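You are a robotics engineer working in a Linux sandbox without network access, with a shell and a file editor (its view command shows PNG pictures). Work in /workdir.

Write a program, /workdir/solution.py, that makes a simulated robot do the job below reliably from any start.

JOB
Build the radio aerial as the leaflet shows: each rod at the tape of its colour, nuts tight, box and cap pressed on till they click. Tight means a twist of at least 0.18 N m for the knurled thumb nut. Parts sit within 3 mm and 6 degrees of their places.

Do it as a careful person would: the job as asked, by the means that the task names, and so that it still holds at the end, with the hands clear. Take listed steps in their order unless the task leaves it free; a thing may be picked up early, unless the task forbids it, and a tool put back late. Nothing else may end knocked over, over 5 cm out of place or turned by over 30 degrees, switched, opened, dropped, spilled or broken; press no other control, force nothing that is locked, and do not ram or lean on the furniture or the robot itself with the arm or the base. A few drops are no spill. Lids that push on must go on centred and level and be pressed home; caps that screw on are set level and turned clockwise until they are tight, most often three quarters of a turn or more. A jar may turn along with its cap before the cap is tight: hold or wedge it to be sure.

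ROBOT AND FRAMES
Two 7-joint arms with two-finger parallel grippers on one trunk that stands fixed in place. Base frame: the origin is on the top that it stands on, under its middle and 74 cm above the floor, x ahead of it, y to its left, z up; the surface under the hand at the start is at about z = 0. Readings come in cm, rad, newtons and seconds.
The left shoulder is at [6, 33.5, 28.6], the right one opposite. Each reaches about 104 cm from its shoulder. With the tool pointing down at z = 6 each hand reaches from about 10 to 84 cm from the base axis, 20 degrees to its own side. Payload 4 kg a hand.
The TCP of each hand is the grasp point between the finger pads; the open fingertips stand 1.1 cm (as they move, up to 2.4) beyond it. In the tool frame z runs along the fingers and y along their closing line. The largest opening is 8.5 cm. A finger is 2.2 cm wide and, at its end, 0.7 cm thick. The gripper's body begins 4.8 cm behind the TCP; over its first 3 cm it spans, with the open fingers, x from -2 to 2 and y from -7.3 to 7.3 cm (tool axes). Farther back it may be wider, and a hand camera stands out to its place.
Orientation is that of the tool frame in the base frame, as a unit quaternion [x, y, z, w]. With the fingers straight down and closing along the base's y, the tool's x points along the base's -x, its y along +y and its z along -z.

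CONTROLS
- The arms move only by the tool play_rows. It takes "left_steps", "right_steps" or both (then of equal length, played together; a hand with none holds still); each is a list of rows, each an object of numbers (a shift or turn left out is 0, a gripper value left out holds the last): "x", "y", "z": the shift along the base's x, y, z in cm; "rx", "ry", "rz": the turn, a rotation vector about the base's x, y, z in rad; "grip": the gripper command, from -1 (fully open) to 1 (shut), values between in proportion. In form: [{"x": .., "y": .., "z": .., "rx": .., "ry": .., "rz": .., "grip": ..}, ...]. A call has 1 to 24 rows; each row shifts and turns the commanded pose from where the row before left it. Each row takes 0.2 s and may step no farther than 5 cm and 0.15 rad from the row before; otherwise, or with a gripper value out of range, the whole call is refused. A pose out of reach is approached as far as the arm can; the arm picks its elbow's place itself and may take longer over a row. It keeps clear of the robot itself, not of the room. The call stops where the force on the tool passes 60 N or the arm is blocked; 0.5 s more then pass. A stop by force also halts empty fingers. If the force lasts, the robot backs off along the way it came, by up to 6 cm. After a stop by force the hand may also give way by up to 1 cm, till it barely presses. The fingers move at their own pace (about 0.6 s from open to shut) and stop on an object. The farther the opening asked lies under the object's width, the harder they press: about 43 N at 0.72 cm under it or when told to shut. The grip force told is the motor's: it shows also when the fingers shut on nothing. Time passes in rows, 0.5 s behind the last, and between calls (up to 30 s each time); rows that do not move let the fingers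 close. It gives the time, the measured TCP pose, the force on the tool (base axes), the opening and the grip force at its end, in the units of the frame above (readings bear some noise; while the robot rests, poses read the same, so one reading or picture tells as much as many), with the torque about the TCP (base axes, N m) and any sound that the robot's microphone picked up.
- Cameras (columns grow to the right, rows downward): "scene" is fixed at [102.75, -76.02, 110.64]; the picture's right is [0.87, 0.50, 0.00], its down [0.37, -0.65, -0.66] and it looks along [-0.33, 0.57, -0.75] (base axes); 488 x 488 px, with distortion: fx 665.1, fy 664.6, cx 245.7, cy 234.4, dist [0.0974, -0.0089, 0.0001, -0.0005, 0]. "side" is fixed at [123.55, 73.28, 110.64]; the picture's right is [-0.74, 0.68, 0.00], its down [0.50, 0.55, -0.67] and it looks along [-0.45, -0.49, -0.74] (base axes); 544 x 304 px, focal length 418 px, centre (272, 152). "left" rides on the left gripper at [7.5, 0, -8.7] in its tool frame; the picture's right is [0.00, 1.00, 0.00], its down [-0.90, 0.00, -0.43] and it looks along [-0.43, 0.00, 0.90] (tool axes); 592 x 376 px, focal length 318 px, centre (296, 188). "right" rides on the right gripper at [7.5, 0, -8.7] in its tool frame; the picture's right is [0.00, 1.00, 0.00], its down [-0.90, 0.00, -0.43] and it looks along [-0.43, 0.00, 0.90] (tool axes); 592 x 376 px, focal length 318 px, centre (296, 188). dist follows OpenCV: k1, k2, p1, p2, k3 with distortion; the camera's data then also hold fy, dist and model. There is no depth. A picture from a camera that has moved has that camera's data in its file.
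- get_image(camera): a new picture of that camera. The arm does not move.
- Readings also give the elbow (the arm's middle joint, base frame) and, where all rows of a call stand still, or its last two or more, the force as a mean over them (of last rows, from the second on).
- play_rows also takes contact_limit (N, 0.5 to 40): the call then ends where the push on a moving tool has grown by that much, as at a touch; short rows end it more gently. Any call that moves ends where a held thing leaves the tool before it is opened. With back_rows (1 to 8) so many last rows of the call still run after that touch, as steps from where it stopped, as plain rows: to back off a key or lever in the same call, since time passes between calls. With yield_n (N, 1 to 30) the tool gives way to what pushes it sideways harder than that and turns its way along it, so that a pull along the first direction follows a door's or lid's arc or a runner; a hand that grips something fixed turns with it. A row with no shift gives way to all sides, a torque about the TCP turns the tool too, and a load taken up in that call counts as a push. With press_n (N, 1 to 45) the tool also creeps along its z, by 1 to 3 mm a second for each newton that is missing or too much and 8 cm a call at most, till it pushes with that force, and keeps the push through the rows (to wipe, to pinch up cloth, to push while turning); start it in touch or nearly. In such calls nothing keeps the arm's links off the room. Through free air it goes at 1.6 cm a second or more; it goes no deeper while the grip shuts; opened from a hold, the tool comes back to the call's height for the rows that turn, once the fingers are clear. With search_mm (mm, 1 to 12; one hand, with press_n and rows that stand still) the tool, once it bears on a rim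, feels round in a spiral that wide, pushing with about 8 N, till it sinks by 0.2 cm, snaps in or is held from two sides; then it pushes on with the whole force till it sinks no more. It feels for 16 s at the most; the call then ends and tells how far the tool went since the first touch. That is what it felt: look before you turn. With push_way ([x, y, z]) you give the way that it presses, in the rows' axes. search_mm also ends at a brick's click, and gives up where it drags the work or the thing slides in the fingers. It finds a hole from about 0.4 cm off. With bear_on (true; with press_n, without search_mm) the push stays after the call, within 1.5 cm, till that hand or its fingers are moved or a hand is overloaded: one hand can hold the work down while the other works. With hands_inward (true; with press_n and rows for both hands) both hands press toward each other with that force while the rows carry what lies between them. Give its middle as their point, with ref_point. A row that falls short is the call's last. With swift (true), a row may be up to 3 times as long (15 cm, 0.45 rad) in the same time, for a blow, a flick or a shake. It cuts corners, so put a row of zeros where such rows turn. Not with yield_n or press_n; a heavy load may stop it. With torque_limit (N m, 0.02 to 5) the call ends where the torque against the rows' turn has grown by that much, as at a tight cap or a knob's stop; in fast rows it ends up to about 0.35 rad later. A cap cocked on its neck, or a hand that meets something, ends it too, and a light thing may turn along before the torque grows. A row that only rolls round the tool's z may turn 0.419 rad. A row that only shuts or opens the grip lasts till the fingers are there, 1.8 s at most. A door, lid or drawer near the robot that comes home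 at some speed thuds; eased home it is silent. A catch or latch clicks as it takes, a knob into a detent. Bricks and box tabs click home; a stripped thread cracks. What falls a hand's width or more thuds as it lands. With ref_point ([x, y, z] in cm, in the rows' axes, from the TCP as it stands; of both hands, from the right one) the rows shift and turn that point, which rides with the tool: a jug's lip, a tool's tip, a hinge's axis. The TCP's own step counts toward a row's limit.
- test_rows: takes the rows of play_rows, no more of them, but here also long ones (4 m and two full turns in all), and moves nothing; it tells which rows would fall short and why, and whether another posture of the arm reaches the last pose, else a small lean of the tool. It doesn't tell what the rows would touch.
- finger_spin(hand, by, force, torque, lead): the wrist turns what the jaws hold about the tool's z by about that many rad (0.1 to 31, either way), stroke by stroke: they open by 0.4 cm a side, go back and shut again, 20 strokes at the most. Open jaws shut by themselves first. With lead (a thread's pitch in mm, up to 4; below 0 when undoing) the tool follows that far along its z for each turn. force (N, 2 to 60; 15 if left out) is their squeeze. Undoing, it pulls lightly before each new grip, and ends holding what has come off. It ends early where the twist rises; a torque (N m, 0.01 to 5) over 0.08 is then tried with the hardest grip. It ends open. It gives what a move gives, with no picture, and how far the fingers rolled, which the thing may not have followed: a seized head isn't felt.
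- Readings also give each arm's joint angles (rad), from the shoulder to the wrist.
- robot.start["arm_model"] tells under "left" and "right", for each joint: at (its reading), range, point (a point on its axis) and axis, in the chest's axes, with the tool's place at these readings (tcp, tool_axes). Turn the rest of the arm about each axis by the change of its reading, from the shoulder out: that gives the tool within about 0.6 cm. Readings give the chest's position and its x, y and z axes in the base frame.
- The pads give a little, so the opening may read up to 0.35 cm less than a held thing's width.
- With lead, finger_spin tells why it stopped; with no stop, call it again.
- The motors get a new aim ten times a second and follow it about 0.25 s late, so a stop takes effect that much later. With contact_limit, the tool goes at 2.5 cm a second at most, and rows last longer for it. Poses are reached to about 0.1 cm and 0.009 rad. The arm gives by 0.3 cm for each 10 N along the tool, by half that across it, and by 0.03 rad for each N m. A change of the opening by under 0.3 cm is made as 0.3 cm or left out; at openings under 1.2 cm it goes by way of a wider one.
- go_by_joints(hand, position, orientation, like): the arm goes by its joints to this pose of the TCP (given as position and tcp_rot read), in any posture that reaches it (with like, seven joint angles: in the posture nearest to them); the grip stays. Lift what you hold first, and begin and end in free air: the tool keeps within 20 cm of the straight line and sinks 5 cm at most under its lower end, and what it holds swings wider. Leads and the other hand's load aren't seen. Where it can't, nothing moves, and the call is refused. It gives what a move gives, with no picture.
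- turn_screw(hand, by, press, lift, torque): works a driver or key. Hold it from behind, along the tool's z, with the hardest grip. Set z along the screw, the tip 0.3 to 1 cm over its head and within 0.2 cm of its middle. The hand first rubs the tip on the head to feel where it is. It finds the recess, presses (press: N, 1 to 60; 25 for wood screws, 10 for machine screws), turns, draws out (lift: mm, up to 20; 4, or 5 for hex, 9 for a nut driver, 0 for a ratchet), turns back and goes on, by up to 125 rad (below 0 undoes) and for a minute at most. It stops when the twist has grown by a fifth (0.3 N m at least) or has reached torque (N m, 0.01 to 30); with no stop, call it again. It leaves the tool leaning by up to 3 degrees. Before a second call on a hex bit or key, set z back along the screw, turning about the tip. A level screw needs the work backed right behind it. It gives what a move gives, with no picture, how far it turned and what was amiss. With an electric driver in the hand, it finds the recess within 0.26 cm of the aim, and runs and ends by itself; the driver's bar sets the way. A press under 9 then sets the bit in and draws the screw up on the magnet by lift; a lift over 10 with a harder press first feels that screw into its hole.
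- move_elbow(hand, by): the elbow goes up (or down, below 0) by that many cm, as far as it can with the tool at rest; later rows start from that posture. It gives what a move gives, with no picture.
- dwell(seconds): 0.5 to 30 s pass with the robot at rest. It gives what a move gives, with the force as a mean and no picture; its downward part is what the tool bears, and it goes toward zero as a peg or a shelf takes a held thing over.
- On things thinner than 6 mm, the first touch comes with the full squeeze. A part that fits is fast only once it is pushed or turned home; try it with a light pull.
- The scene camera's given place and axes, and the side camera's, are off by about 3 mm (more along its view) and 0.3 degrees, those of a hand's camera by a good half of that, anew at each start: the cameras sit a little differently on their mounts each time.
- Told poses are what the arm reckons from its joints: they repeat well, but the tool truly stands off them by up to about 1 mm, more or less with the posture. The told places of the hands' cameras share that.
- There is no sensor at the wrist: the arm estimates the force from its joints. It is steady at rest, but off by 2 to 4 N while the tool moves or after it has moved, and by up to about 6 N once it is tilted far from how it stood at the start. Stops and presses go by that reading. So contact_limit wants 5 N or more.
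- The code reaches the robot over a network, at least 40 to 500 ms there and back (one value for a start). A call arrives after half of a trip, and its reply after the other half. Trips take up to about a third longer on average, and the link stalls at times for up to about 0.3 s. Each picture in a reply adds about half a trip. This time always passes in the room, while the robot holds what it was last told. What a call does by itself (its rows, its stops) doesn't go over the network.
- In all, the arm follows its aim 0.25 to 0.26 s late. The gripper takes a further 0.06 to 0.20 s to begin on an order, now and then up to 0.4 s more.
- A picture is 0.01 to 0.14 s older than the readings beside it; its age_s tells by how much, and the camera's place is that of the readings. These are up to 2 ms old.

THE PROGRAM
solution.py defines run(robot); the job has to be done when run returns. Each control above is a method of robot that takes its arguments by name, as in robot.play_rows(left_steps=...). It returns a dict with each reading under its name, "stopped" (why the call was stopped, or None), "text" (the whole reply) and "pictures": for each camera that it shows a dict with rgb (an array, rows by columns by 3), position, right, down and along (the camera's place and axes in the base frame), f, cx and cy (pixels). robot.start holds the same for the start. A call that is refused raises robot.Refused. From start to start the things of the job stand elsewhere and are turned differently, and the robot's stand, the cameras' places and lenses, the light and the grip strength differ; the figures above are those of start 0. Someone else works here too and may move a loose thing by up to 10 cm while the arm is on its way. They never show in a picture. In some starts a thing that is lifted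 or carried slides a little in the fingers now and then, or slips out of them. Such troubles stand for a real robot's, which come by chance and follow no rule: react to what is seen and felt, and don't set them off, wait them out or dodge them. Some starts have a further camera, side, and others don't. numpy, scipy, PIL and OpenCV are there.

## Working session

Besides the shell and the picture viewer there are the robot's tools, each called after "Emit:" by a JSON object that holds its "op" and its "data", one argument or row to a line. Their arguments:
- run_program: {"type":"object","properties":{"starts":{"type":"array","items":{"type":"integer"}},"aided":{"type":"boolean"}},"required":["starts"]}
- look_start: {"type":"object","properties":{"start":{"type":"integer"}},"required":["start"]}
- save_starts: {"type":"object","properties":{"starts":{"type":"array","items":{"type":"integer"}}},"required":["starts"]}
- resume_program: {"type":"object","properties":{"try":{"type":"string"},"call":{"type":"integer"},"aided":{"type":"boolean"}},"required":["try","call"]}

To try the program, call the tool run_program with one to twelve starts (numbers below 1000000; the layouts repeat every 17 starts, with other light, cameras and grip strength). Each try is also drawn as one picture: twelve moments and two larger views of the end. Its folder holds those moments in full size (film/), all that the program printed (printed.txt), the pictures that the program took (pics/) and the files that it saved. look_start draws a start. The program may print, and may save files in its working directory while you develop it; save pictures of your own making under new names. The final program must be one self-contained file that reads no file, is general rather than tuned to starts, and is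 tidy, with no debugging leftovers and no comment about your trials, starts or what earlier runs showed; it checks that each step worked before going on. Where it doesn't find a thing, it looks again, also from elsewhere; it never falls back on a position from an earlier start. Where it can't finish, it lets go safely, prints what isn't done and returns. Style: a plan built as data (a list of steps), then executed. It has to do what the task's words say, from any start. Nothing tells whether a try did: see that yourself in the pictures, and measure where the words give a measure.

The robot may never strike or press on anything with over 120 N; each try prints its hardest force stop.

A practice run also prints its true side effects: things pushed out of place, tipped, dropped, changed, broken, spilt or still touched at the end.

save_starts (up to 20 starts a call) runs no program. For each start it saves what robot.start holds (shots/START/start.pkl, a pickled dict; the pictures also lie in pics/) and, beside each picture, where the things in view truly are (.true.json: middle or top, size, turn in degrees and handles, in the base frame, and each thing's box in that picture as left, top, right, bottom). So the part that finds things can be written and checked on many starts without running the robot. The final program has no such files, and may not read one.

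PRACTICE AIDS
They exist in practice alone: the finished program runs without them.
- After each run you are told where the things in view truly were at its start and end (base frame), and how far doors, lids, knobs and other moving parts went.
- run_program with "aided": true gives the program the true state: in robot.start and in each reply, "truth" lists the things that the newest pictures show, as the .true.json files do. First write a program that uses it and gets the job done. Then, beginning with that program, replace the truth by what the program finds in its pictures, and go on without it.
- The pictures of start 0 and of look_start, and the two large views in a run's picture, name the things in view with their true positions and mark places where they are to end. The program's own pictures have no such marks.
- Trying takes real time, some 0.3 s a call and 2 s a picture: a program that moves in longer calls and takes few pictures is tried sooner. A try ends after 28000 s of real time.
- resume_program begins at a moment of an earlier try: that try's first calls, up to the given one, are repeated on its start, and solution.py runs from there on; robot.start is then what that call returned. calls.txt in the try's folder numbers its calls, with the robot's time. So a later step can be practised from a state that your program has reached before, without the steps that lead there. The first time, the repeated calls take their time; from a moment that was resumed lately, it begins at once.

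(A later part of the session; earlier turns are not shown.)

Emit:
{"op": "run_program", "data": {
  "starts": [57,58,59,60,61,62]
}}

```text
start 57: the program ran to its end; ended at 1408 s after 462 calls; force stops 0; side effects: none; picture: runs/028_start57/film.png
truly, at the start (base frame, cm): rod saddle middle [42.7, 4.0, 2.0], turned 94.0 degrees; red-tipped rod middle [48.0, 43.0, 2.6], turned 90.0 degrees; rod saddle middle [58.1, 9.5, 2.0], turned -136.0 degrees; yellow-tipped rod middle [48.0, 33.4, 2.6], turned 90.0 degrees; rod saddle middle [43.5, -8.6, 2.0], turned 146.0 degrees; green-tipped rod middle [48.0, 47.8, 2.6], turned 90.0 degrees; rod saddle middle [41.1, 9.0, 2.0], turned 166.0 degrees; blue-tipped rod middle [48.0, 38.2, 2.6], turned 90.0 degrees; knurled thumb nut middle [56.7, -23.4, 1.6], turned -172.0 degrees; knurled thumb nut middle [51.5, -25.5, 1.6], turned 90.0 degrees; knurled thumb nut middle [45.0, -19.2, 1.6], turned -102.0 degrees; knurled thumb nut middle [30.9, -21.9, 0.9], turned 63.0 degrees; feed box middle [42.9, -28.8, 2.7], turned 111.0 degrees; weather cap middle [49.1, -32.3, 1.9], turned -61.0 degrees; aerial boom middle [48.0, 8.0, 5.3], turned 90.0 degrees; aerial board middle [48.0, 8.0, 2.1], turned 90.0 degrees
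truly, at the end (base frame, cm): rod saddle middle [48.1, 1.1, 4.8], turned 90.0 degrees; red-tipped rod middle [48.0, -8.9, 5.8], turned 90.0 degrees; rod saddle middle [48.1, 25.0, 4.8], turned -91.0 degrees; yellow-tipped rod middle [48.0, 1.1, 5.8], turned 90.0 degrees; rod saddle middle [48.1, -8.9, 4.8], turned 90.0 degrees; green-tipped rod middle [48.1, 13.0, 5.8], turned 90.0 degrees; rod saddle middle [48.0, 13.1, 4.8], turned 90.0 degrees; blue-tipped rod middle [48.1, 25.0, 5.8], turned 90.0 degrees; knurled thumb nut middle [48.0, 1.1, 7.0], turned 169.0 degrees; knurled thumb nut middle [48.0, -8.9, 7.0], turned 74.0 degrees; knurled thumb nut middle [48.0, 25.1, 7.0], turned -120.0 degrees; knurled thumb nut middle [48.0, 13.1, 7.0], turned 47.0 degrees; feed box middle [48.0, 7.1, 6.2], turned 90.0 degrees; weather cap middle [48.0, 7.1, 8.3], turned -72.0 degrees
The aerial is built.

start 58: the program ran to its end; ended at 1480 s after 454 calls; force stops 0; side effects: none; picture: runs/028_start58/film.png
truly, at the start (base frame, cm): rod saddle middle [49.2, -31.5, 2.0], turned 130.0 degrees; red-tipped rod middle [78.5, 17.7, 2.6], turned 45.0 degrees; rod saddle middle [40.4, -12.4, 2.0], turned 3.0 degrees; yellow-tipped rod middle [71.7, 10.9, 2.6], turned 45.0 degrees; rod saddle middle [54.9, -22.0, 2.0], turned -54.0 degrees; green-tipped rod middle [81.9, 21.1, 2.6], turned 45.0 degrees; rod saddle middle [9.1, -7.5, 1.1], turned -123.0 degrees; blue-tipped rod middle [75.1, 14.3, 2.6], turned 45.0 degrees; knurled thumb nut middle [39.8, -38.1, 1.6], turned 13.0 degrees; knurled thumb nut middle [41.2, -26.3, 1.6], turned 68.0 degrees; knurled thumb nut middle [34.2, -23.8, 1.6], turned 152.0 degrees; knurled thumb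 nut middle [34.9, -16.8, 1.6], turned -45.0 degrees; feed box middle [29.7, -33.8, 2.7], turned 167.0 degrees; weather cap middle [33.6, -41.6, 1.9], turned -98.0 degrees; aerial boom middle [53.7, -7.1, 5.3], turned 45.0 degrees; aerial leaflet middle [30.8, 14.1, 13.3], turned 35.0 degrees
truly, at the end (base frame, cm): rod saddle middle [57.3, -3.5, 4.8], turned 45.0 degrees; red-tipped rod middle [41.8, -19.0, 5.8], turned 45.0 degrees; rod saddle middle [41.7, -19.1, 4.8], turned 45.0 degrees; yellow-tipped rod middle [48.8, -12.1, 5.8], turned 44.0 degrees; rod saddle middle [65.7, 4.9, 4.8], turned -135.0 degrees; green-tipped rod middle [57.3, -3.6, 5.8], turned 45.0 degrees; rod saddle middle [48.8, -12.0, 4.8], turned 45.0 degrees; blue-tipped rod middle [65.7, 4.9, 5.8], turned 45.0 degrees; knurled thumb nut middle [41.8, -19.1, 7.0], turned 19.0 degrees; knurled thumb nut middle [57.3, -3.5, 7.0], turned 61.0 degrees; knurled thumb nut middle [48.8, -12.0, 7.0], turned 149.0 degrees; knurled thumb nut middle [65.8, 4.9, 7.0], turned -76.0 degrees; feed box middle [53.1, -7.8, 6.2], turned -135.0 degrees; weather cap middle [53.1, -7.8, 8.3], turned -94.0 degrees; jar of marmalade middle [52.3, 60.8, 17.0], turned -55.0 degrees; jar of rosella jam middle [45.3, 67.9, 17.0], turned -55.0 degrees
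The aerial is built.

start 59: the program ran to its end; ended at 1426 s after 430 calls; force stops 0; side effects: none; picture: runs/028_start59/film.png
truly, at the start (base frame, cm): rod saddle middle [53.4, -0.7, 2.0], turned 95.0 degrees; red-tipped rod middle [58.0, 53.0, 2.6], turned 90.0 degrees; rod saddle middle [73.5, -8.8, 2.0], turned -49.0 degrees; yellow-tipped rod middle [58.0, 43.4, 2.6], turned 90.0 degrees; rod saddle middle [64.3, 1.0, 2.0], turned -77.0 degrees; green-tipped rod middle [58.0, 57.8, 2.6], turned 90.0 degrees; rod saddle middle [51.3, 4.6, 2.0], turned -160.0 degrees; blue-tipped rod middle [58.0, 48.2, 2.6], turned 90.0 degrees; knurled thumb nut middle [69.8, -16.6, 1.6], turned -62.0 degrees; knurled thumb nut middle [61.5, -15.5, 1.6], turned 90.0 degrees; knurled thumb nut middle [54.5, -15.5, 1.6], turned 90.0 degrees; knurled thumb nut middle [44.7, -16.4, 1.6], turned 121.0 degrees; feed box middle [52.5, -24.3, 2.7], turned 2.0 degrees; weather cap middle [65.2, -21.2, 1.9], turned 111.0 degrees; aerial boom middle [58.0, 18.0, 5.3], turned 90.0 degrees; aerial leaflet middle [28.7, 21.5, 13.3], turned 95.0 degrees
truly, at the end (base frame, cm): rod saddle middle [58.0, 35.0, 4.8], turned 90.0 degrees; red-tipped rod middle [58.0, 1.0, 5.8], turned 89.0 degrees; rod saddle middle [58.1, 10.9, 4.8], turned -91.0 degrees; yellow-tipped rod middle [58.0, 10.9, 5.8], turned 87.0 degrees; rod saddle middle [58.0, 1.0, 4.8], turned -90.0 degrees; green-tipped rod middle [58.1, 22.9, 5.8], turned 90.0 degrees; rod saddle middle [58.1, 22.9, 4.8], turned -90.0 degrees; blue-tipped rod middle [58.0, 35.0, 5.8], turned 90.0 degrees; knurled thumb nut middle [58.1, 0.9, 7.0], turned -76.0 degrees; knurled thumb nut middle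 [58.1, 34.9, 7.0], turned 74.0 degrees; knurled thumb nut middle [58.1, 22.9, 7.0], turned 74.0 degrees; knurled thumb nut middle [58.1, 10.9, 7.0], turned 106.0 degrees; feed box middle [58.1, 16.9, 6.2], turned 89.0 degrees; weather cap middle [58.1, 16.9, 8.3], turned 102.0 degrees; jar of marmalade middle [9.0, 65.0, 17.0], turned -10.0 degrees; aerial leaflet middle [28.7, 21.5, 13.3], turned 95.0 degrees
The aerial is built.

start 60: the program ran to its end; ended at 1406 s after 432 calls; force stops 0; side effects: none; picture: runs/028_start60/film.png
truly, at the start (base frame, cm): rod saddle middle [71.8, -11.2, 2.0], turned 144.0 degrees; red-tipped rod middle [58.0, 53.0, 2.6], turned 90.0 degrees; rod saddle middle [73.5, -18.0, 2.0], turned 159.0 degrees; yellow-tipped rod middle [58.0, 43.4, 2.6], turned 90.0 degrees; rod saddle middle [74.7, 15.7, 1.8], turned 18.0 degrees; green-tipped rod middle [58.0, 57.8, 2.6], turned 90.0 degrees; rod saddle middle [49.4, 10.1, 2.0], turned -152.0 degrees; blue-tipped rod middle [58.0, 48.2, 2.6], turned 90.0 degrees; knurled thumb nut middle [68.6, -4.3, 1.6], turned -22.0 degrees; knurled thumb nut middle [58.0, -15.9, 1.6], turned 44.0 degrees; knurled thumb nut middle [56.5, -7.7, 1.6], turned 158.0 degrees; knurled thumb nut middle [47.4, -5.4, 1.6], turned 134.0 degrees; feed box middle [53.7, -21.6, 2.7], turned -138.0 degrees; weather cap middle [59.8, -20.4, 1.9], turned -175.0 degrees; aerial boom middle [58.0, 18.0, 5.3], turned 90.0 degrees; aerial leaflet middle [27.9, 25.0, 13.3], turned 82.0 degrees
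truly, at the end (base frame, cm): rod saddle middle [58.1, 11.0, 4.8], turned 90.0 degrees; red-tipped rod middle [58.1, 1.0, 5.8], turned 89.0 degrees; rod saddle middle [58.0, 1.0, 4.8], turned 90.0 degrees; yellow-tipped rod middle [58.1, 11.0, 5.8], turned 90.0 degrees; rod saddle middle [58.1, 35.0, 4.8], turned -90.0 degrees; green-tipped rod middle [58.1, 23.0, 5.8], turned 90.0 degrees; rod saddle middle [58.1, 23.0, 4.8], turned -90.0 degrees; blue-tipped rod middle [58.1, 35.1, 5.8], turned 90.0 degrees; knurled thumb nut middle [58.1, 35.0, 7.0], turned -37.0 degrees; knurled thumb nut middle [58.1, 1.0, 7.0], turned 30.0 degrees; knurled thumb nut middle [58.1, 11.0, 7.0], turned 142.0 degrees; knurled thumb nut middle [58.1, 23.0, 7.0], turned 114.0 degrees; feed box middle [58.1, 17.0, 6.2], turned 90.0 degrees; weather cap middle [58.1, 17.0, 8.3], turned -169.0 degrees; aerial leaflet middle [27.9, 25.0, 13.3], turned 82.0 degrees; jar of marmalade middle [9.0, 65.0, 17.0], turned -10.0 degrees
The aerial is built.

start 61: the program ran to its end; ended at 1492 s after 509 calls; force stops 0; side effects: none; picture: runs/028_start61/film.png
truly, at the start (base frame, cm): rod saddle middle [53.4, -15.0, 2.0], turned -89.0 degrees; red-tipped rod middle [58.0, 43.0, 2.6], turned 90.0 degrees; rod saddle middle [76.3, -16.1, 1.3], turned 157.0 degrees; yellow-tipped rod middle [58.0, 33.4, 2.6], turned 90.0 degrees; rod saddle middle [52.9, 5.4, 2.0], turned -90.0 degrees; green-tipped rod middle [58.0, 47.8, 2.6], turned 90.0 degrees; rod saddle middle [50.5, 11.3, 2.0], turned 132.0 degrees; blue-tipped rod middle [58.0, 38.2, 2.6], turned 90.0 degrees; knurled thumb nut middle [75.0, -27.4, 0.9], turned 96.0 degrees; knurled thumb nut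 middle [63.6, -23.1, 1.6], turned 176.0 degrees; knurled thumb nut middle [59.0, -24.3, 1.6], turned -107.0 degrees; knurled thumb nut middle [44.6, -21.8, 1.6], turned 90.0 degrees; feed box middle [50.2, -34.5, 2.7], turned 12.0 degrees; weather cap middle [61.3, -34.2, 1.9], turned 55.0 degrees; aerial leaflet middle [28.7, 16.7, 13.3], turned 91.0 degrees; aerial boom middle [58.0, 8.0, 5.3], turned 90.0 degrees
truly, at the end (base frame, cm): rod saddle middle [58.0, 13.0, 4.8], turned -90.0 degrees; red-tipped rod middle [58.0, -8.9, 5.8], turned 90.0 degrees; rod saddle middle [58.0, 1.0, 4.8], turned 90.0 degrees; yellow-tipped rod middle [58.0, 1.0, 5.8], turned 90.0 degrees; rod saddle middle [58.0, -8.9, 4.8], turned -90.0 degrees; green-tipped rod middle [58.0, 13.0, 5.8], turned 90.0 degrees; rod saddle middle [58.1, 25.2, 4.8], turned 90.0 degrees; blue-tipped rod middle [58.0, 25.1, 5.8], turned 90.0 degrees; knurled thumb nut middle [58.0, -8.9, 7.0], turned 74.0 degrees; knurled thumb nut middle [58.1, 13.1, 7.0], turned 154.0 degrees; knurled thumb nut middle [58.0, 1.1, 7.0], turned -127.0 degrees; knurled thumb nut middle [58.1, 25.1, 7.0], turned 87.0 degrees; feed box middle [58.0, 7.1, 6.2], turned -90.0 degrees; weather cap middle [58.0, 7.1, 8.3], turned 48.0 degrees; jar of marmalade middle [9.0, 55.0, 17.0], turned -10.0 degrees
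The aerial is built.

start 62: the program ran to its end; ended at 1647 s after 545 calls; force stops 0; side effects: none; picture: runs/028_start62/film.png
truly, at the start (base frame, cm): rod saddle middle [64.4, -13.1, 2.0], turned 30.0 degrees; red-tipped rod middle [58.0, 43.0, 2.6], turned 90.0 degrees; rod saddle middle [53.2, -8.6, 2.0], turned 33.0 degrees; yellow-tipped rod middle [58.0, 33.4, 2.6], turned 90.0 degrees; rod saddle middle [73.3, -9.7, 2.0], turned -158.0 degrees; green-tipped rod middle [58.0, 47.8, 2.6], turned 90.0 degrees; rod saddle middle [35.4, -19.5, 1.1], turned -113.0 degrees; blue-tipped rod middle [58.0, 38.2, 2.6], turned 90.0 degrees; knurled thumb nut middle [73.4, -26.9, 1.6], turned 10.0 degrees; knurled thumb nut middle [62.7, -20.2, 1.6], turned 108.0 degrees; knurled thumb nut middle [56.0, -22.1, 1.6], turned 156.0 degrees; knurled thumb nut middle [51.3, -14.1, 1.6], turned -135.0 degrees; feed box middle [53.0, -31.5, 3.4], turned 90.0 degrees; weather cap middle [58.1, -32.5, 1.9], turned 169.0 degrees; aerial leaflet middle [30.4, 13.0, 13.3], turned 90.0 degrees; aerial boom middle [58.0, 8.0, 5.3], turned 90.0 degrees
truly, at the end (base frame, cm): rod saddle middle [58.0, 13.0, 4.8], turned 90.0 degrees; red-tipped rod middle [57.9, -8.8, 5.8], turned 89.0 degrees; rod saddle middle [58.0, -8.9, 4.8], turned 90.0 degrees; yellow-tipped rod middle [57.9, 1.0, 5.8], turned 90.0 degrees; rod saddle middle [58.0, 25.0, 4.8], turned -91.0 degrees; green-tipped rod middle [58.1, 13.0, 5.8], turned 90.0 degrees; rod saddle middle [58.0, 1.0, 4.8], turned -90.0 degrees; blue-tipped rod middle [58.0, 25.0, 5.8], turned 90.0 degrees; knurled thumb nut middle [57.9, -8.9, 7.0], turned -2.0 degrees; knurled thumb nut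 middle [58.0, 13.1, 7.0], turned 88.0 degrees; knurled thumb nut middle [58.0, 1.1, 7.0], turned 139.0 degrees; knurled thumb nut middle [58.0, 25.1, 7.0], turned 0.0 degrees; feed box middle [58.0, 7.1, 6.2], turned 90.0 degrees; weather cap middle [58.0, 7.1, 8.3], turned 175.0 degrees; jar of marmalade middle [9.0, 55.0, 17.0], turned -10.0 degrees
The aerial is built.
```

```bash
cd /workdir && cp aerial.py versions/safe.py && for s in 57 58 59 60 61 62; do echo == $s; grep -ci "thud" runs/028_start$s/calls.txt; grep -i "left the tool\|slip\|crack" runs/028_start$s/calls.txt | cut -c1-200 | head -5; done; head -30 runs/028_start62/calls.txt; ls runs/028_start62
```

```text
== 57
0
== 58
0
== 59
0
== 60
0
== 61
0
== 62
0
1 16.1 s play_rows
2 19.6 s play_rows
3 19.8 s get_image
4 20.0 s get_image
5 20.4 s test_rows
6 22.2 s play_rows
7 22.4 s get_image
8 22.8 s test_rows
9 26.1 s play_rows
10 26.2 s get_image
11 26.6 s test_rows
12 28.9 s play_rows
13 29.1 s get_image
14 29.4 s test_rows
15 31.5 s play_rows
16 31.8 s get_image
17 32.1 s test_rows
18 35.3 s play_rows
19 35.5 s get_image
20 54.0 s test_rows
21 56.0 s play_rows
22 56.2 s get_image
23 61.6 s test_rows
24 62.9 s play_rows
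25 65.5 s play_rows
26 65.7 s get_image
27 67.2 s play_rows
28 70.3 s play_rows
29 71.8 s play_rows
30 73.3 s play_rows
calls.txt
film
film.png
pics
printed.txt
solution.py
```

View /workdir/runs/028_start62/film.png

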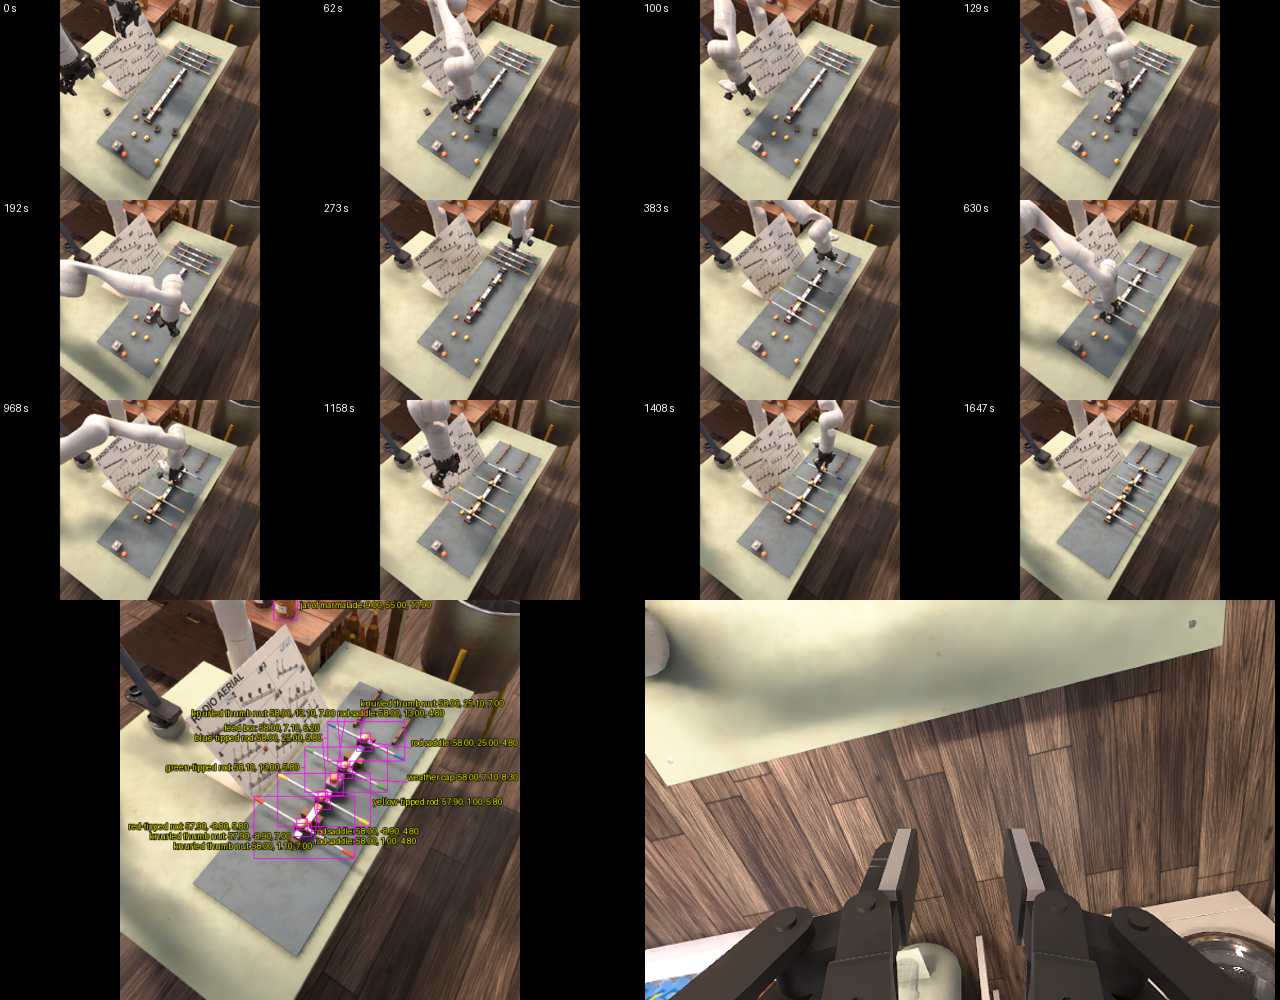

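```bash
cd /workdir && ./mk && cat solution.py
```

```text
import os,sys
os.environ["OMP_NUM_THREADS"]=os.environ["OPENBLAS_NUM_THREADS"]="1"
sys.path.insert(0,"/workdir")
import devlog

def run(robot): devlog.run(robot)
```

Emit:
{"op": "run_program", "data": {
  "starts": [63,64,65,66,67,68,69,70,71,72,73],
  "aided": true
}}

```text
start 63: the program ran to its end; ended at 2645 s after 1375 calls; force stops 0; side effects: none; picture: runs/029_start63/film.png
truly, at the start (base frame, cm): rod saddle middle [68.8, 0.0, 2.0], turned 50.0 degrees; red-tipped rod middle [53.0, 48.0, 2.6], turned 90.0 degrees; rod saddle middle [50.9, -18.6, 2.0], turned 64.0 degrees; yellow-tipped rod middle [53.0, 38.4, 2.6], turned 90.0 degrees; rod saddle middle [58.2, -2.2, 2.0], turned 161.0 degrees; green-tipped rod middle [53.0, 52.8, 2.6], turned 90.0 degrees; rod saddle middle [22.0, -9.8, 1.1], turned -92.0 degrees; blue-tipped rod middle [53.0, 43.2, 2.6], turned 90.0 degrees; knurled thumb nut middle [68.1, -21.6, 1.6], turned -14.0 degrees; knurled thumb nut middle [55.9, -22.0, 1.6], turned -86.0 degrees; knurled thumb nut middle [51.5, -13.4, 1.6], turned -123.0 degrees; knurled thumb nut middle [43.6, -11.6, 1.6], turned 178.0 degrees; feed box middle [45.5, -30.8, 2.5], turned -160.0 degrees; weather cap middle [56.1, -32.6, 1.2], turned 179.0 degrees; aerial boom middle [53.0, 13.0, 5.3], turned 90.0 degrees; aerial leaflet middle [23.7, 23.1, 13.3], turned 89.0 degrees
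truly, at the end (base frame, cm): rod saddle middle [53.0, 29.8, 4.8], turned 90.0 degrees; red-tipped rod middle [53.0, -4.1, 5.8], turned -90.0 degrees; rod saddle middle [53.1, 5.8, 4.8], turned 90.0 degrees; yellow-tipped rod middle [53.1, 5.8, 5.8], turned 90.0 degrees; rod saddle middle [53.1, -4.1, 4.8], turned 90.0 degrees; green-tipped rod middle [53.1, 17.8, 5.8], turned 90.0 degrees; rod saddle middle [53.0, 17.8, 4.8], turned -90.0 degrees; blue-tipped rod middle [53.0, 29.8, 5.8], turned 90.0 degrees; knurled thumb nut middle [53.1, 5.9, 7.0], turned -37.0 degrees; knurled thumb nut middle [53.1, -4.1, 7.0], turned -99.0 degrees; knurled thumb nut middle [53.1, 17.9, 7.0], turned -154.0 degrees; knurled thumb nut middle [53.1, 29.9, 7.0], turned 171.0 degrees; feed box middle [53.1, 11.9, 6.2], turned -90.0 degrees; weather cap middle [61.1, 11.8, 1.9], turned 171.0 degrees
Not done (the cap does not go on): weather cap.

start 64: the program ran to its end; ended at 1465 s after 415 calls; force stops 0; side effects: none; picture: runs/029_start64/film.png
truly, at the start (base frame, cm): rod saddle middle [71.9, -19.1, 2.0], turned 158.0 degrees; red-tipped rod middle [58.0, 43.0, 2.6], turned 90.0 degrees; rod saddle middle [73.8, 3.3, 2.0], turned 143.0 degrees; yellow-tipped rod middle [58.0, 33.4, 2.6], turned 90.0 degrees; rod saddle middle [68.0, 1.2, 2.0], turned 6.0 degrees; green-tipped rod middle [58.0, 47.8, 2.6], turned 90.0 degrees; rod saddle middle [45.8, -8.7, 2.0], turned -89.0 degrees; blue-tipped rod middle [58.0, 38.2, 2.6], turned 90.0 degrees; knurled thumb nut middle [68.5, -25.5, 1.6], turned 90.0 degrees; knurled thumb nut middle [62.0, -26.9, 1.6], turned 173.0 degrees; knurled thumb nut middle [56.1, -22.0, 1.6], turned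 70.0 degrees; knurled thumb nut middle [26.3, -23.7, 0.7], turned -16.0 degrees; feed box middle [53.0, -31.5, 3.4], turned 90.0 degrees; weather cap middle [63.0, -31.5, 1.9], turned 90.0 degrees; aerial leaflet middle [27.7, 12.4, 13.3], turned 96.0 degrees; aerial boom middle [58.0, 8.0, 5.3], turned 90.0 degrees
truly, at the end (base frame, cm): rod saddle middle [58.1, -9.0, 4.8], turned 90.0 degrees; red-tipped rod middle [58.0, -9.0, 5.8], turned 90.0 degrees; rod saddle middle [58.1, 25.0, 4.8], turned 90.0 degrees; yellow-tipped rod middle [58.0, 1.0, 5.8], turned 90.0 degrees; rod saddle middle [58.1, 13.0, 4.8], turned 90.0 degrees; green-tipped rod middle [58.0, 13.0, 5.8], turned 90.0 degrees; rod saddle middle [58.0, 1.0, 4.8], turned -90.0 degrees; blue-tipped rod middle [58.1, 25.0, 5.8], turned 90.0 degrees; knurled thumb nut middle [58.0, 1.0, 7.0], turned 66.0 degrees; knurled thumb nut middle [58.0, -9.0, 7.0], turned 159.0 degrees; knurled thumb nut middle [58.1, 25.0, 7.0], turned 51.0 degrees; knurled thumb nut middle [58.1, 13.0, 7.0], turned -36.0 degrees; feed box middle [58.1, 7.0, 6.2], turned 90.0 degrees; weather cap middle [58.1, 7.0, 8.3], turned 103.0 degrees; jar of marmalade middle [9.0, 55.0, 17.0], turned -10.0 degrees
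The aerial is built.

start 65: the program ran to its end; ended at 1471 s after 489 calls; force stops 0; side effects: none; picture: runs/029_start65/film.png
truly, at the start (base frame, cm): rod saddle middle [59.6, -6.8, 2.0], turned -77.0 degrees; red-tipped rod middle [58.0, 53.0, 2.6], turned 90.0 degrees; rod saddle middle [58.5, -22.2, 2.0], turned -169.0 degrees; yellow-tipped rod middle [58.0, 43.4, 2.6], turned 90.0 degrees; rod saddle middle [62.7, -1.7, 2.0], turned 121.0 degrees; green-tipped rod middle [58.0, 57.8, 2.6], turned 90.0 degrees; rod saddle middle [43.2, -20.3, 2.0], turned 23.0 degrees; blue-tipped rod middle [58.0, 48.2, 2.6], turned 90.0 degrees; knurled thumb nut middle [73.3, -18.8, 1.6], turned 35.0 degrees; knurled thumb nut middle [59.3, -14.8, 1.6], turned 41.0 degrees; knurled thumb nut middle [54.5, -15.5, 1.6], turned 90.0 degrees; knurled thumb nut middle [46.4, -2.9, 1.6], turned 120.0 degrees; feed box middle [53.0, -21.5, 3.4], turned 90.0 degrees; weather cap middle [64.9, -24.6, 1.9], turned 56.0 degrees; aerial leaflet middle [29.1, 24.1, 13.3], turned 88.0 degrees; aerial boom middle [58.0, 18.0, 5.3], turned 90.0 degrees
truly, at the end (base frame, cm): rod saddle middle [58.1, 34.9, 4.8], turned -90.0 degrees; red-tipped rod middle [58.1, 1.0, 5.8], turned 89.0 degrees; rod saddle middle [58.0, 10.9, 4.8], turned -90.0 degrees; yellow-tipped rod middle [58.1, 10.9, 5.8], turned 89.0 degrees; rod saddle middle [58.0, 1.0, 4.8], turned 90.0 degrees; green-tipped rod middle [58.0, 22.9, 5.8], turned -90.0 degrees; rod saddle middle [58.0, 22.9, 4.8], turned 90.0 degrees; blue-tipped rod middle [58.0, 34.9, 5.8], turned 90.0 degrees; knurled thumb nut middle [58.0, 1.0, 7.0], turned 24.0 degrees; knurled thumb nut middle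 [58.1, 23.0, 7.0], turned 25.0 degrees; knurled thumb nut middle [58.0, 11.0, 7.0], turned 77.0 degrees; knurled thumb nut middle [58.1, 35.0, 7.0], turned 109.0 degrees; feed box middle [58.1, 17.0, 6.2], turned 90.0 degrees; weather cap middle [58.1, 17.0, 8.3], turned 65.0 degrees; aerial leaflet middle [29.1, 24.1, 13.3], turned 88.0 degrees; jar of marmalade middle [9.0, 65.0, 17.0], turned -10.0 degrees
The aerial is built.

start 66: the program ran to its end; ended at 1426 s after 473 calls; force stops 0; side effects: none; picture: runs/029_start66/film.png
truly, at the start (base frame, cm): rod saddle middle [74.8, -15.9, 1.6], turned 100.0 degrees; red-tipped rod middle [58.0, 43.0, 2.6], turned 90.0 degrees; rod saddle middle [68.3, 2.9, 2.0], turned -126.0 degrees; yellow-tipped rod middle [58.0, 33.4, 2.6], turned 90.0 degrees; rod saddle middle [75.1, -0.1, 1.6], turned 49.0 degrees; green-tipped rod middle [58.0, 47.8, 2.6], turned 90.0 degrees; rod saddle middle [31.8, -16.1, 1.1], turned -166.0 degrees; blue-tipped rod middle [58.0, 38.2, 2.6], turned 90.0 degrees; knurled thumb nut middle [70.3, -28.5, 1.6], turned 137.0 degrees; knurled thumb nut middle [58.4, -15.3, 1.6], turned 123.0 degrees; knurled thumb nut middle [54.5, -25.5, 1.6], turned 90.0 degrees; knurled thumb nut middle [45.2, -27.8, 1.6], turned -127.0 degrees; feed box middle [53.0, -31.5, 3.4], turned 90.0 degrees; weather cap middle [58.3, -33.4, 1.9], turned -61.0 degrees; aerial leaflet middle [27.3, 11.7, 13.3], turned 92.0 degrees; aerial boom middle [58.0, 8.0, 5.3], turned 90.0 degrees
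truly, at the end (base frame, cm): rod saddle middle [58.0, 1.0, 4.8], turned 90.0 degrees; red-tipped rod middle [58.0, -9.0, 5.8], turned 90.0 degrees; rod saddle middle [58.0, 24.9, 4.8], turned -91.0 degrees; yellow-tipped rod middle [58.1, 1.0, 5.8], turned 89.0 degrees; rod saddle middle [58.1, 12.9, 4.8], turned 91.0 degrees; green-tipped rod middle [58.1, 12.9, 5.8], turned 90.0 degrees; rod saddle middle [58.0, -9.0, 4.8], turned -90.0 degrees; blue-tipped rod middle [58.0, 24.9, 5.8], turned 89.0 degrees; knurled thumb nut middle [58.0, 1.0, 7.0], turned 119.0 degrees; knurled thumb nut middle [58.0, -9.0, 7.0], turned 105.0 degrees; knurled thumb nut middle [58.0, 25.0, 7.0], turned 80.0 degrees; knurled thumb nut middle [58.0, 13.0, 7.0], turned -148.0 degrees; feed box middle [58.0, 7.0, 6.2], turned 90.0 degrees; weather cap middle [58.0, 7.0, 8.3], turned -74.0 degrees; jar of marmalade middle [9.0, 55.0, 17.0], turned -10.0 degrees
The aerial is built.

start 67: the program ran to its end; ended at 1470 s after 462 calls; force stops 0; side effects: none; picture: runs/029_start67/film.png
truly, at the start (base frame, cm): rod saddle middle [69.5, 2.8, 2.0], turned -70.0 degrees; red-tipped rod middle [58.0, 43.0, 2.6], turned 90.0 degrees; rod saddle middle [71.4, -13.3, 2.0], turned 77.0 degrees; yellow-tipped rod middle [58.0, 33.4, 2.6], turned 90.0 degrees; rod saddle middle [72.5, -32.9, 2.0], turned 99.0 degrees; green-tipped rod middle [58.0, 47.8, 2.6], turned 90.0 degrees; rod saddle middle [44.6, -19.9, 2.0], turned 178.0 degrees; blue-tipped rod middle [58.0, 38.2, 2.6], turned 90.0 degrees; knurled thumb nut middle [65.5, -22.9, 1.6], turned 76.0 degrees; knurled thumb nut middle [63.1, -14.6, 1.6], turned -23.0 degrees; knurled thumb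 nut middle [54.5, -25.5, 1.6], turned 90.0 degrees; knurled thumb nut middle [28.5, -14.8, 0.7], turned -66.0 degrees; feed box middle [53.0, -31.5, 3.4], turned 90.0 degrees; weather cap middle [61.3, -31.0, 1.9], turned 69.0 degrees; aerial leaflet middle [28.8, 15.0, 13.3], turned 88.0 degrees; aerial boom middle [58.0, 8.0, 5.3], turned 90.0 degrees
truly, at the end (base frame, cm): rod saddle middle [58.0, 25.1, 4.8], turned -90.0 degrees; red-tipped rod middle [58.0, -8.9, 5.8], turned 90.0 degrees; rod saddle middle [58.1, 13.0, 4.8], turned 90.0 degrees; yellow-tipped rod middle [58.1, 1.1, 5.8], turned 90.0 degrees; rod saddle middle [58.0, -8.9, 4.8], turned 90.0 degrees; green-tipped rod middle [58.1, 13.0, 5.8], turned 90.0 degrees; rod saddle middle [58.1, 1.1, 4.8], turned 90.0 degrees; blue-tipped rod middle [58.0, 25.0, 5.8], turned 90.0 degrees; knurled thumb nut middle [58.1, 1.1, 7.0], turned 58.0 degrees; knurled thumb nut middle [58.1, 25.1, 7.0], turned -97.0 degrees; knurled thumb nut middle [58.0, -8.9, 7.0], turned 73.0 degrees; knurled thumb nut middle [58.1, 13.1, 7.0], turned -89.0 degrees; feed box middle [58.1, 7.1, 6.2], turned 90.0 degrees; weather cap middle [58.1, 7.1, 8.3], turned 71.0 degrees; jar of marmalade middle [9.0, 55.0, 17.0], turned -10.0 degrees
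The aerial is built.

start 68: the program ran to its end; ended at 1413 s after 408 calls; force stops 0; side effects: none; picture: runs/029_start68/film.png
truly, at the start (base frame, cm): rod saddle middle [72.6, -8.0, 2.0], turned -23.0 degrees; red-tipped rod middle [58.0, 43.0, 2.6], turned 90.0 degrees; rod saddle middle [59.2, -35.3, 1.6], turned -174.0 degrees; yellow-tipped rod middle [58.0, 33.4, 2.6], turned 90.0 degrees; rod saddle middle [73.6, -21.3, 2.0], turned 15.0 degrees; green-tipped rod middle [58.0, 47.8, 2.6], turned 90.0 degrees; rod saddle middle [45.1, 5.9, 2.0], turned -22.0 degrees; blue-tipped rod middle [58.0, 38.2, 2.6], turned 90.0 degrees; knurled thumb nut middle [66.8, -23.4, 1.6], turned 2.0 degrees; knurled thumb nut middle [57.6, -24.3, 1.6], turned 46.0 degrees; knurled thumb nut middle [52.2, -25.2, 1.6], turned -89.0 degrees; knurled thumb nut middle [30.8, -21.2, 0.7], turned -47.0 degrees; feed box middle [53.0, -31.5, 3.4], turned 90.0 degrees; weather cap middle [60.3, -30.0, 1.9], turned -145.0 degrees; aerial leaflet middle [31.1, 15.6, 13.3], turned 89.0 degrees; aerial boom middle [58.0, 8.0, 5.3], turned 90.0 degrees
truly, at the end (base frame, cm): rod saddle middle [58.0, 13.0, 4.8], turned -90.0 degrees; red-tipped rod middle [58.1, -8.9, 5.8], turned 90.0 degrees; rod saddle middle [58.0, -8.9, 4.8], turned -91.0 degrees; yellow-tipped rod middle [58.0, 1.1, 5.8], turned 90.0 degrees; rod saddle middle [58.0, 1.1, 4.8], turned -90.0 degrees; green-tipped rod middle [58.1, 13.0, 5.8], turned 90.0 degrees; rod saddle middle [58.0, 25.0, 4.8], turned -90.0 degrees; blue-tipped rod middle [58.0, 25.0, 5.8], turned 90.0 degrees; knurled thumb nut middle [58.0, 13.1, 7.0], turned -16.0 degrees; knurled thumb nut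 middle [58.0, 1.1, 7.0], turned 27.0 degrees; knurled thumb nut middle [58.0, -8.9, 7.0], turned -105.0 degrees; knurled thumb nut middle [58.1, 25.1, 7.0], turned -61.0 degrees; feed box middle [58.0, 7.1, 6.2], turned 90.0 degrees; weather cap middle [58.0, 7.1, 8.3], turned -144.0 degrees; jar of marmalade middle [9.0, 55.0, 17.0], turned -10.0 degrees
The aerial is built.

start 69: the program ran to its end; ended at 1639 s after 480 calls; force stops 0; side effects: none; picture: runs/029_start69/film.png
truly, at the start (base frame, cm): rod saddle middle [39.8, -29.5, 2.0], turned 28.0 degrees; red-tipped rod middle [78.5, 17.7, 2.6], turned 45.0 degrees; rod saddle middle [40.9, -11.5, 2.0], turned 174.0 degrees; yellow-tipped rod middle [71.7, 10.9, 2.6], turned 45.0 degrees; rod saddle middle [35.0, -43.6, 2.0], turned 26.0 degrees; green-tipped rod middle [81.9, 21.1, 2.6], turned 45.0 degrees; rod saddle middle [21.4, -15.8, 1.6], turned 16.0 degrees; blue-tipped rod middle [75.1, 14.3, 2.6], turned 45.0 degrees; knurled thumb nut middle [44.8, -26.9, 1.6], turned -4.0 degrees; knurled thumb nut middle [33.4, -35.7, 1.6], turned 161.0 degrees; knurled thumb nut middle [33.7, -27.6, 1.6], turned -15.0 degrees; knurled thumb nut middle [18.7, -20.4, 1.6], turned 160.0 degrees; feed box middle [24.2, -36.1, 2.7], turned -147.0 degrees; weather cap middle [29.3, -38.5, 1.9], turned 45.0 degrees; aerial boom middle [53.7, -7.1, 5.3], turned 45.0 degrees; aerial leaflet middle [35.7, 15.9, 13.3], turned 46.0 degrees
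truly, at the end (base frame, cm): rod saddle middle [48.8, -12.0, 4.8], turned 45.0 degrees; red-tipped rod middle [41.9, -18.9, 5.8], turned 45.0 degrees; rod saddle middle [65.9, 5.0, 4.8], turned -134.0 degrees; yellow-tipped rod middle [48.9, -12.0, 5.8], turned 44.0 degrees; rod saddle middle [41.9, -19.0, 4.8], turned 44.0 degrees; green-tipped rod middle [57.3, -3.5, 5.8], turned 45.0 degrees; rod saddle middle [57.3, -3.5, 4.8], turned 45.0 degrees; blue-tipped rod middle [65.9, 5.0, 5.8], turned 45.0 degrees; knurled thumb nut middle [65.9, 5.0, 7.0], turned -15.0 degrees; knurled thumb nut middle [41.8, -19.0, 7.0], turned 129.0 degrees; knurled thumb nut middle [57.4, -3.5, 7.0], turned -47.0 degrees; knurled thumb nut middle [48.9, -12.0, 7.0], turned 157.0 degrees; feed box middle [53.2, -7.7, 6.2], turned 45.0 degrees; weather cap middle [53.2, -7.7, 8.3], turned 29.0 degrees; jar of marmalade middle [52.3, 60.8, 17.0], turned -55.0 degrees; jar of rosella jam middle [45.3, 67.9, 17.0], turned -55.0 degrees
The aerial is built.

start 70: the program ran to its end; ended at 1660 s after 539 calls; force stops 0; side effects: none; picture: runs/029_start70/film.png
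truly, at the start (base frame, cm): rod saddle middle [61.5, -10.1, 2.0], turned 120.0 degrees; red-tipped rod middle [58.0, 53.0, 2.6], turned 90.0 degrees; rod saddle middle [67.8, 3.0, 2.0], turned 69.0 degrees; yellow-tipped rod middle [58.0, 43.4, 2.6], turned 90.0 degrees; rod saddle middle [73.6, 3.3, 1.6], turned 99.0 degrees; green-tipped rod middle [58.0, 57.8, 2.6], turned 90.0 degrees; rod saddle middle [50.6, -3.5, 2.0], turned 92.0 degrees; blue-tipped rod middle [58.0, 48.2, 2.6], turned 90.0 degrees; knurled thumb nut middle [70.0, -9.2, 1.6], turned 64.0 degrees; knurled thumb nut middle [61.5, -15.5, 1.6], turned 90.0 degrees; knurled thumb nut middle [53.7, -11.4, 1.6], turned -7.0 degrees; knurled thumb nut middle [36.4, -13.7, 0.7], turned -113.0 degrees; feed box middle [53.3, -20.5, 2.7], turned -80.0 degrees; weather cap middle [65.6, -21.6, 1.9], turned 45.0 degrees; aerial leaflet middle [28.1, 24.4, 13.3], turned 92.0 degrees; aerial boom middle [58.0, 18.0, 5.3], turned 90.0 degrees
truly, at the end (base frame, cm): rod saddle middle [58.0, 0.9, 4.8], turned 90.0 degrees; red-tipped rod middle [58.1, 0.9, 5.8], turned 89.0 degrees; rod saddle middle [58.0, 22.9, 4.8], turned 90.0 degrees; yellow-tipped rod middle [58.1, 10.9, 5.8], turned 90.0 degrees; rod saddle middle [58.1, 34.9, 4.8], turned 91.0 degrees; green-tipped rod middle [58.0, 22.9, 5.8], turned 90.0 degrees; rod saddle middle [58.1, 10.9, 4.8], turned 90.0 degrees; blue-tipped rod middle [58.0, 34.9, 5.8], turned 90.0 degrees; knurled thumb nut middle [58.1, 34.9, 7.0], turned 48.0 degrees; knurled thumb nut middle [58.1, 0.9, 7.0], turned 80.0 degrees; knurled thumb nut middle [58.1, 22.9, 7.0], turned -27.0 degrees; knurled thumb nut middle [58.1, 10.9, 7.0], turned -133.0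 degrees; feed box middle [58.1, 16.9, 6.2], turned -90.0 degrees; weather cap middle [58.1, 16.9, 8.3], turned 46.0 degrees; aerial leaflet middle [28.1, 24.4, 13.3], turned 92.0 degrees; jar of marmalade middle [9.0, 65.0, 17.0], turned -10.0 degrees
The aerial is built.

start 71: the program ran to its end; ended at 1374 s after 426 calls; force stops 0; side effects: none; picture: runs/029_start71/film.png
truly, at the start (base frame, cm): rod saddle middle [59.5, -17.7, 2.0], turned -168.0 degrees; red-tipped rod middle [48.0, 38.0, 2.6], turned 90.0 degrees; rod saddle middle [58.8, 0.7, 2.0], turned -106.0 degrees; yellow-tipped rod middle [48.0, 28.4, 2.6], turned 90.0 degrees; rod saddle middle [63.8, -36.5, 2.0], turned 171.0 degrees; green-tipped rod middle [48.0, 42.8, 2.6], turned 90.0 degrees; rod saddle middle [33.8, -25.1, 2.0], turned -174.0 degrees; blue-tipped rod middle [48.0, 33.2, 2.6], turned 90.0 degrees; knurled thumb nut middle [57.1, -30.9, 1.6], turned -143.0 degrees; knurled thumb nut middle [54.5, -19.4, 1.6], turned -87.0 degrees; knurled thumb nut middle [44.5, -30.5, 1.6], turned 90.0 degrees; knurled thumb nut middle [37.5, -30.5, 1.6], turned 90.0 degrees; feed box middle [43.0, -36.5, 3.4], turned 90.0 degrees; weather cap middle [50.3, -36.4, 1.9], turned -29.0 degrees; aerial boom middle [48.0, 3.0, 5.3], turned 90.0 degrees; aerial board middle [48.0, 3.0, 2.1], turned 90.0 degrees
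truly, at the end (base frame, cm): rod saddle middle [48.0, 8.0, 4.8], turned -90.0 degrees; red-tipped rod middle [48.0, -14.0, 5.8], turned 90.0 degrees; rod saddle middle [48.0, 20.1, 4.8], turned -92.0 degrees; yellow-tipped rod middle [48.0, -4.1, 5.8], turned 89.0 degrees; rod saddle middle [48.0, -13.9, 4.8], turned 90.0 degrees; green-tipped rod middle [48.0, 8.0, 5.8], turned 90.0 degrees; rod saddle middle [48.0, -4.0, 4.8], turned -91.0 degrees; blue-tipped rod middle [48.0, 20.1, 5.8], turned 87.0 degrees; knurled thumb nut middle [48.0, -14.0, 7.0], turned -153.0 degrees; knurled thumb nut middle [48.0, 20.0, 7.0], turned -99.0 degrees; knurled thumb nut middle [48.0, -4.0, 7.0], turned 75.0 degrees; knurled thumb nut middle [48.0, 8.0, 7.0], turned 77.0 degrees; feed box middle [48.0, 2.0, 6.2], turned 90.0 degrees; weather cap middle [48.0, 2.0, 8.3], turned -27.0 degrees
The aerial is built.

start 72: the program ran to its end; ended at 1480 s after 513 calls; force stops 0; side effects: none; picture: runs/029_start72/film.png
truly, at the start (base frame, cm): rod saddle middle [58.6, -34.6, 1.6], turned -15.0 degrees; red-tipped rod middle [58.0, 43.0, 2.6], turned 90.0 degrees; rod saddle middle [75.1, -26.7, 1.6], turned -178.0 degrees; yellow-tipped rod middle [58.0, 33.4, 2.6], turned 90.0 degrees; rod saddle middle [70.4, -16.6, 2.0], turned -6.0 degrees; green-tipped rod middle [58.0, 47.8, 2.6], turned 90.0 degrees; rod saddle middle [34.3, -27.8, 1.1], turned 37.0 degrees; blue-tipped rod middle [58.0, 38.2, 2.6], turned 90.0 degrees; knurled thumb nut middle [65.0, -20.9, 1.6], turned -90.0 degrees; knurled thumb nut middle [59.2, -25.5, 1.6], turned 54.0 degrees; knurled thumb nut middle [55.9, -20.1, 1.6], turned 132.0 degrees; knurled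 thumb nut middle [48.0, -22.4, 1.6], turned 160.0 degrees; feed box middle [52.6, -34.2, 2.7], turned -5.0 degrees; weather cap middle [63.0, -31.5, 1.9], turned 90.0 degrees; aerial boom middle [58.0, 8.0, 5.3], turned 90.0 degrees; aerial board middle [58.0, 8.0, 2.1], turned 90.0 degrees
truly, at the end (base frame, cm): rod saddle middle [58.0, -9.0, 4.8], turned -90.0 degrees; red-tipped rod middle [58.0, -9.0, 5.8], turned 90.0 degrees; rod saddle middle [58.1, 13.0, 4.8], turned -90.0 degrees; yellow-tipped rod middle [58.1, 1.0, 5.8], turned 91.0 degrees; rod saddle middle [58.0, 25.0, 4.8], turned -90.0 degrees; green-tipped rod middle [58.1, 13.0, 5.8], turned 91.0 degrees; rod saddle middle [58.1, 1.0, 4.8], turned 90.0 degrees; blue-tipped rod middle [58.0, 25.0, 5.8], turned 91.0 degrees; knurled thumb nut middle [58.0, 13.0, 7.0], turned -103.0 degrees; knurled thumb nut middle [58.0, -9.0, 7.0], turned 32.0 degrees; knurled thumb nut middle [58.0, 25.0, 7.0], turned 112.0 degrees; knurled thumb nut middle [58.0, 1.0, 7.0], turned 143.0 degrees; feed box middle [58.0, 7.0, 6.2], turned 90.0 degrees; weather cap middle [58.0, 7.0, 8.3], turned 82.0 degrees; jar of marmalade middle [9.0, 55.0, 17.0], turned -10.0 degrees
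The aerial is built.

start 73: the program ran to its end; ended at 1432 s after 465 calls; force stops 0; side effects: none; picture: runs/029_start73/film.png
truly, at the start (base frame, cm): rod saddle middle [61.1, -37.3, 2.0], turned -128.0 degrees; red-tipped rod middle [48.0, 38.0, 2.6], turned 90.0 degrees; rod saddle middle [58.0, 0.6, 2.0], turned 66.0 degrees; yellow-tipped rod middle [48.0, 28.4, 2.6], turned 90.0 degrees; rod saddle middle [62.7, -12.4, 2.0], turned 19.0 degrees; green-tipped rod middle [48.0, 42.8, 2.6], turned 90.0 degrees; rod saddle middle [38.5, -13.7, 2.0], turned -64.0 degrees; blue-tipped rod middle [48.0, 33.2, 2.6], turned 90.0 degrees; knurled thumb nut middle [62.2, -25.6, 1.6], turned 174.0 degrees; knurled thumb nut middle [49.3, -30.2, 1.6], turned -20.0 degrees; knurled thumb nut middle [42.5, -30.1, 1.6], turned -103.0 degrees; knurled thumb nut middle [30.0, -29.7, 0.7], turned 69.0 degrees; feed box middle [38.9, -39.3, 2.7], turned 26.0 degrees; weather cap middle [53.6, -39.4, 1.9], turned -21.0 degrees; aerial boom middle [48.0, 3.0, 5.3], turned 90.0 degrees; aerial board middle [48.0, 3.0, 2.1], turned 90.0 degrees
truly, at the end (base frame, cm): rod saddle middle [48.1, -13.9, 4.8], turned -90.0 degrees; red-tipped rod middle [48.0, -13.9, 5.8], turned 90.0 degrees; rod saddle middle [48.1, 19.9, 4.8], turned 90.0 degrees; yellow-tipped rod middle [48.1, -4.0, 5.8], turned 90.0 degrees; rod saddle middle [48.1, 8.0, 4.8], turned 90.0 degrees; green-tipped rod middle [48.1, 8.0, 5.8], turned 90.0 degrees; rod saddle middle [48.1, -4.0, 4.8], turned -90.0 degrees; blue-tipped rod middle [48.1, 19.9, 5.8], turned 90.0 degrees; knurled thumb nut middle [48.0, 8.0, 7.0], turned 151.0 degrees; knurled thumb nut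 middle [48.0, -14.0, 7.0], turned -36.0 degrees; knurled thumb nut middle [48.0, -4.0, 7.0], turned -123.0 degrees; knurled thumb nut middle [48.0, 20.0, 7.0], turned 26.0 degrees; feed box middle [48.0, 2.0, 6.2], turned 90.0 degrees; weather cap middle [48.0, 2.0, 8.3], turned -24.0 degrees
The aerial is built.
```

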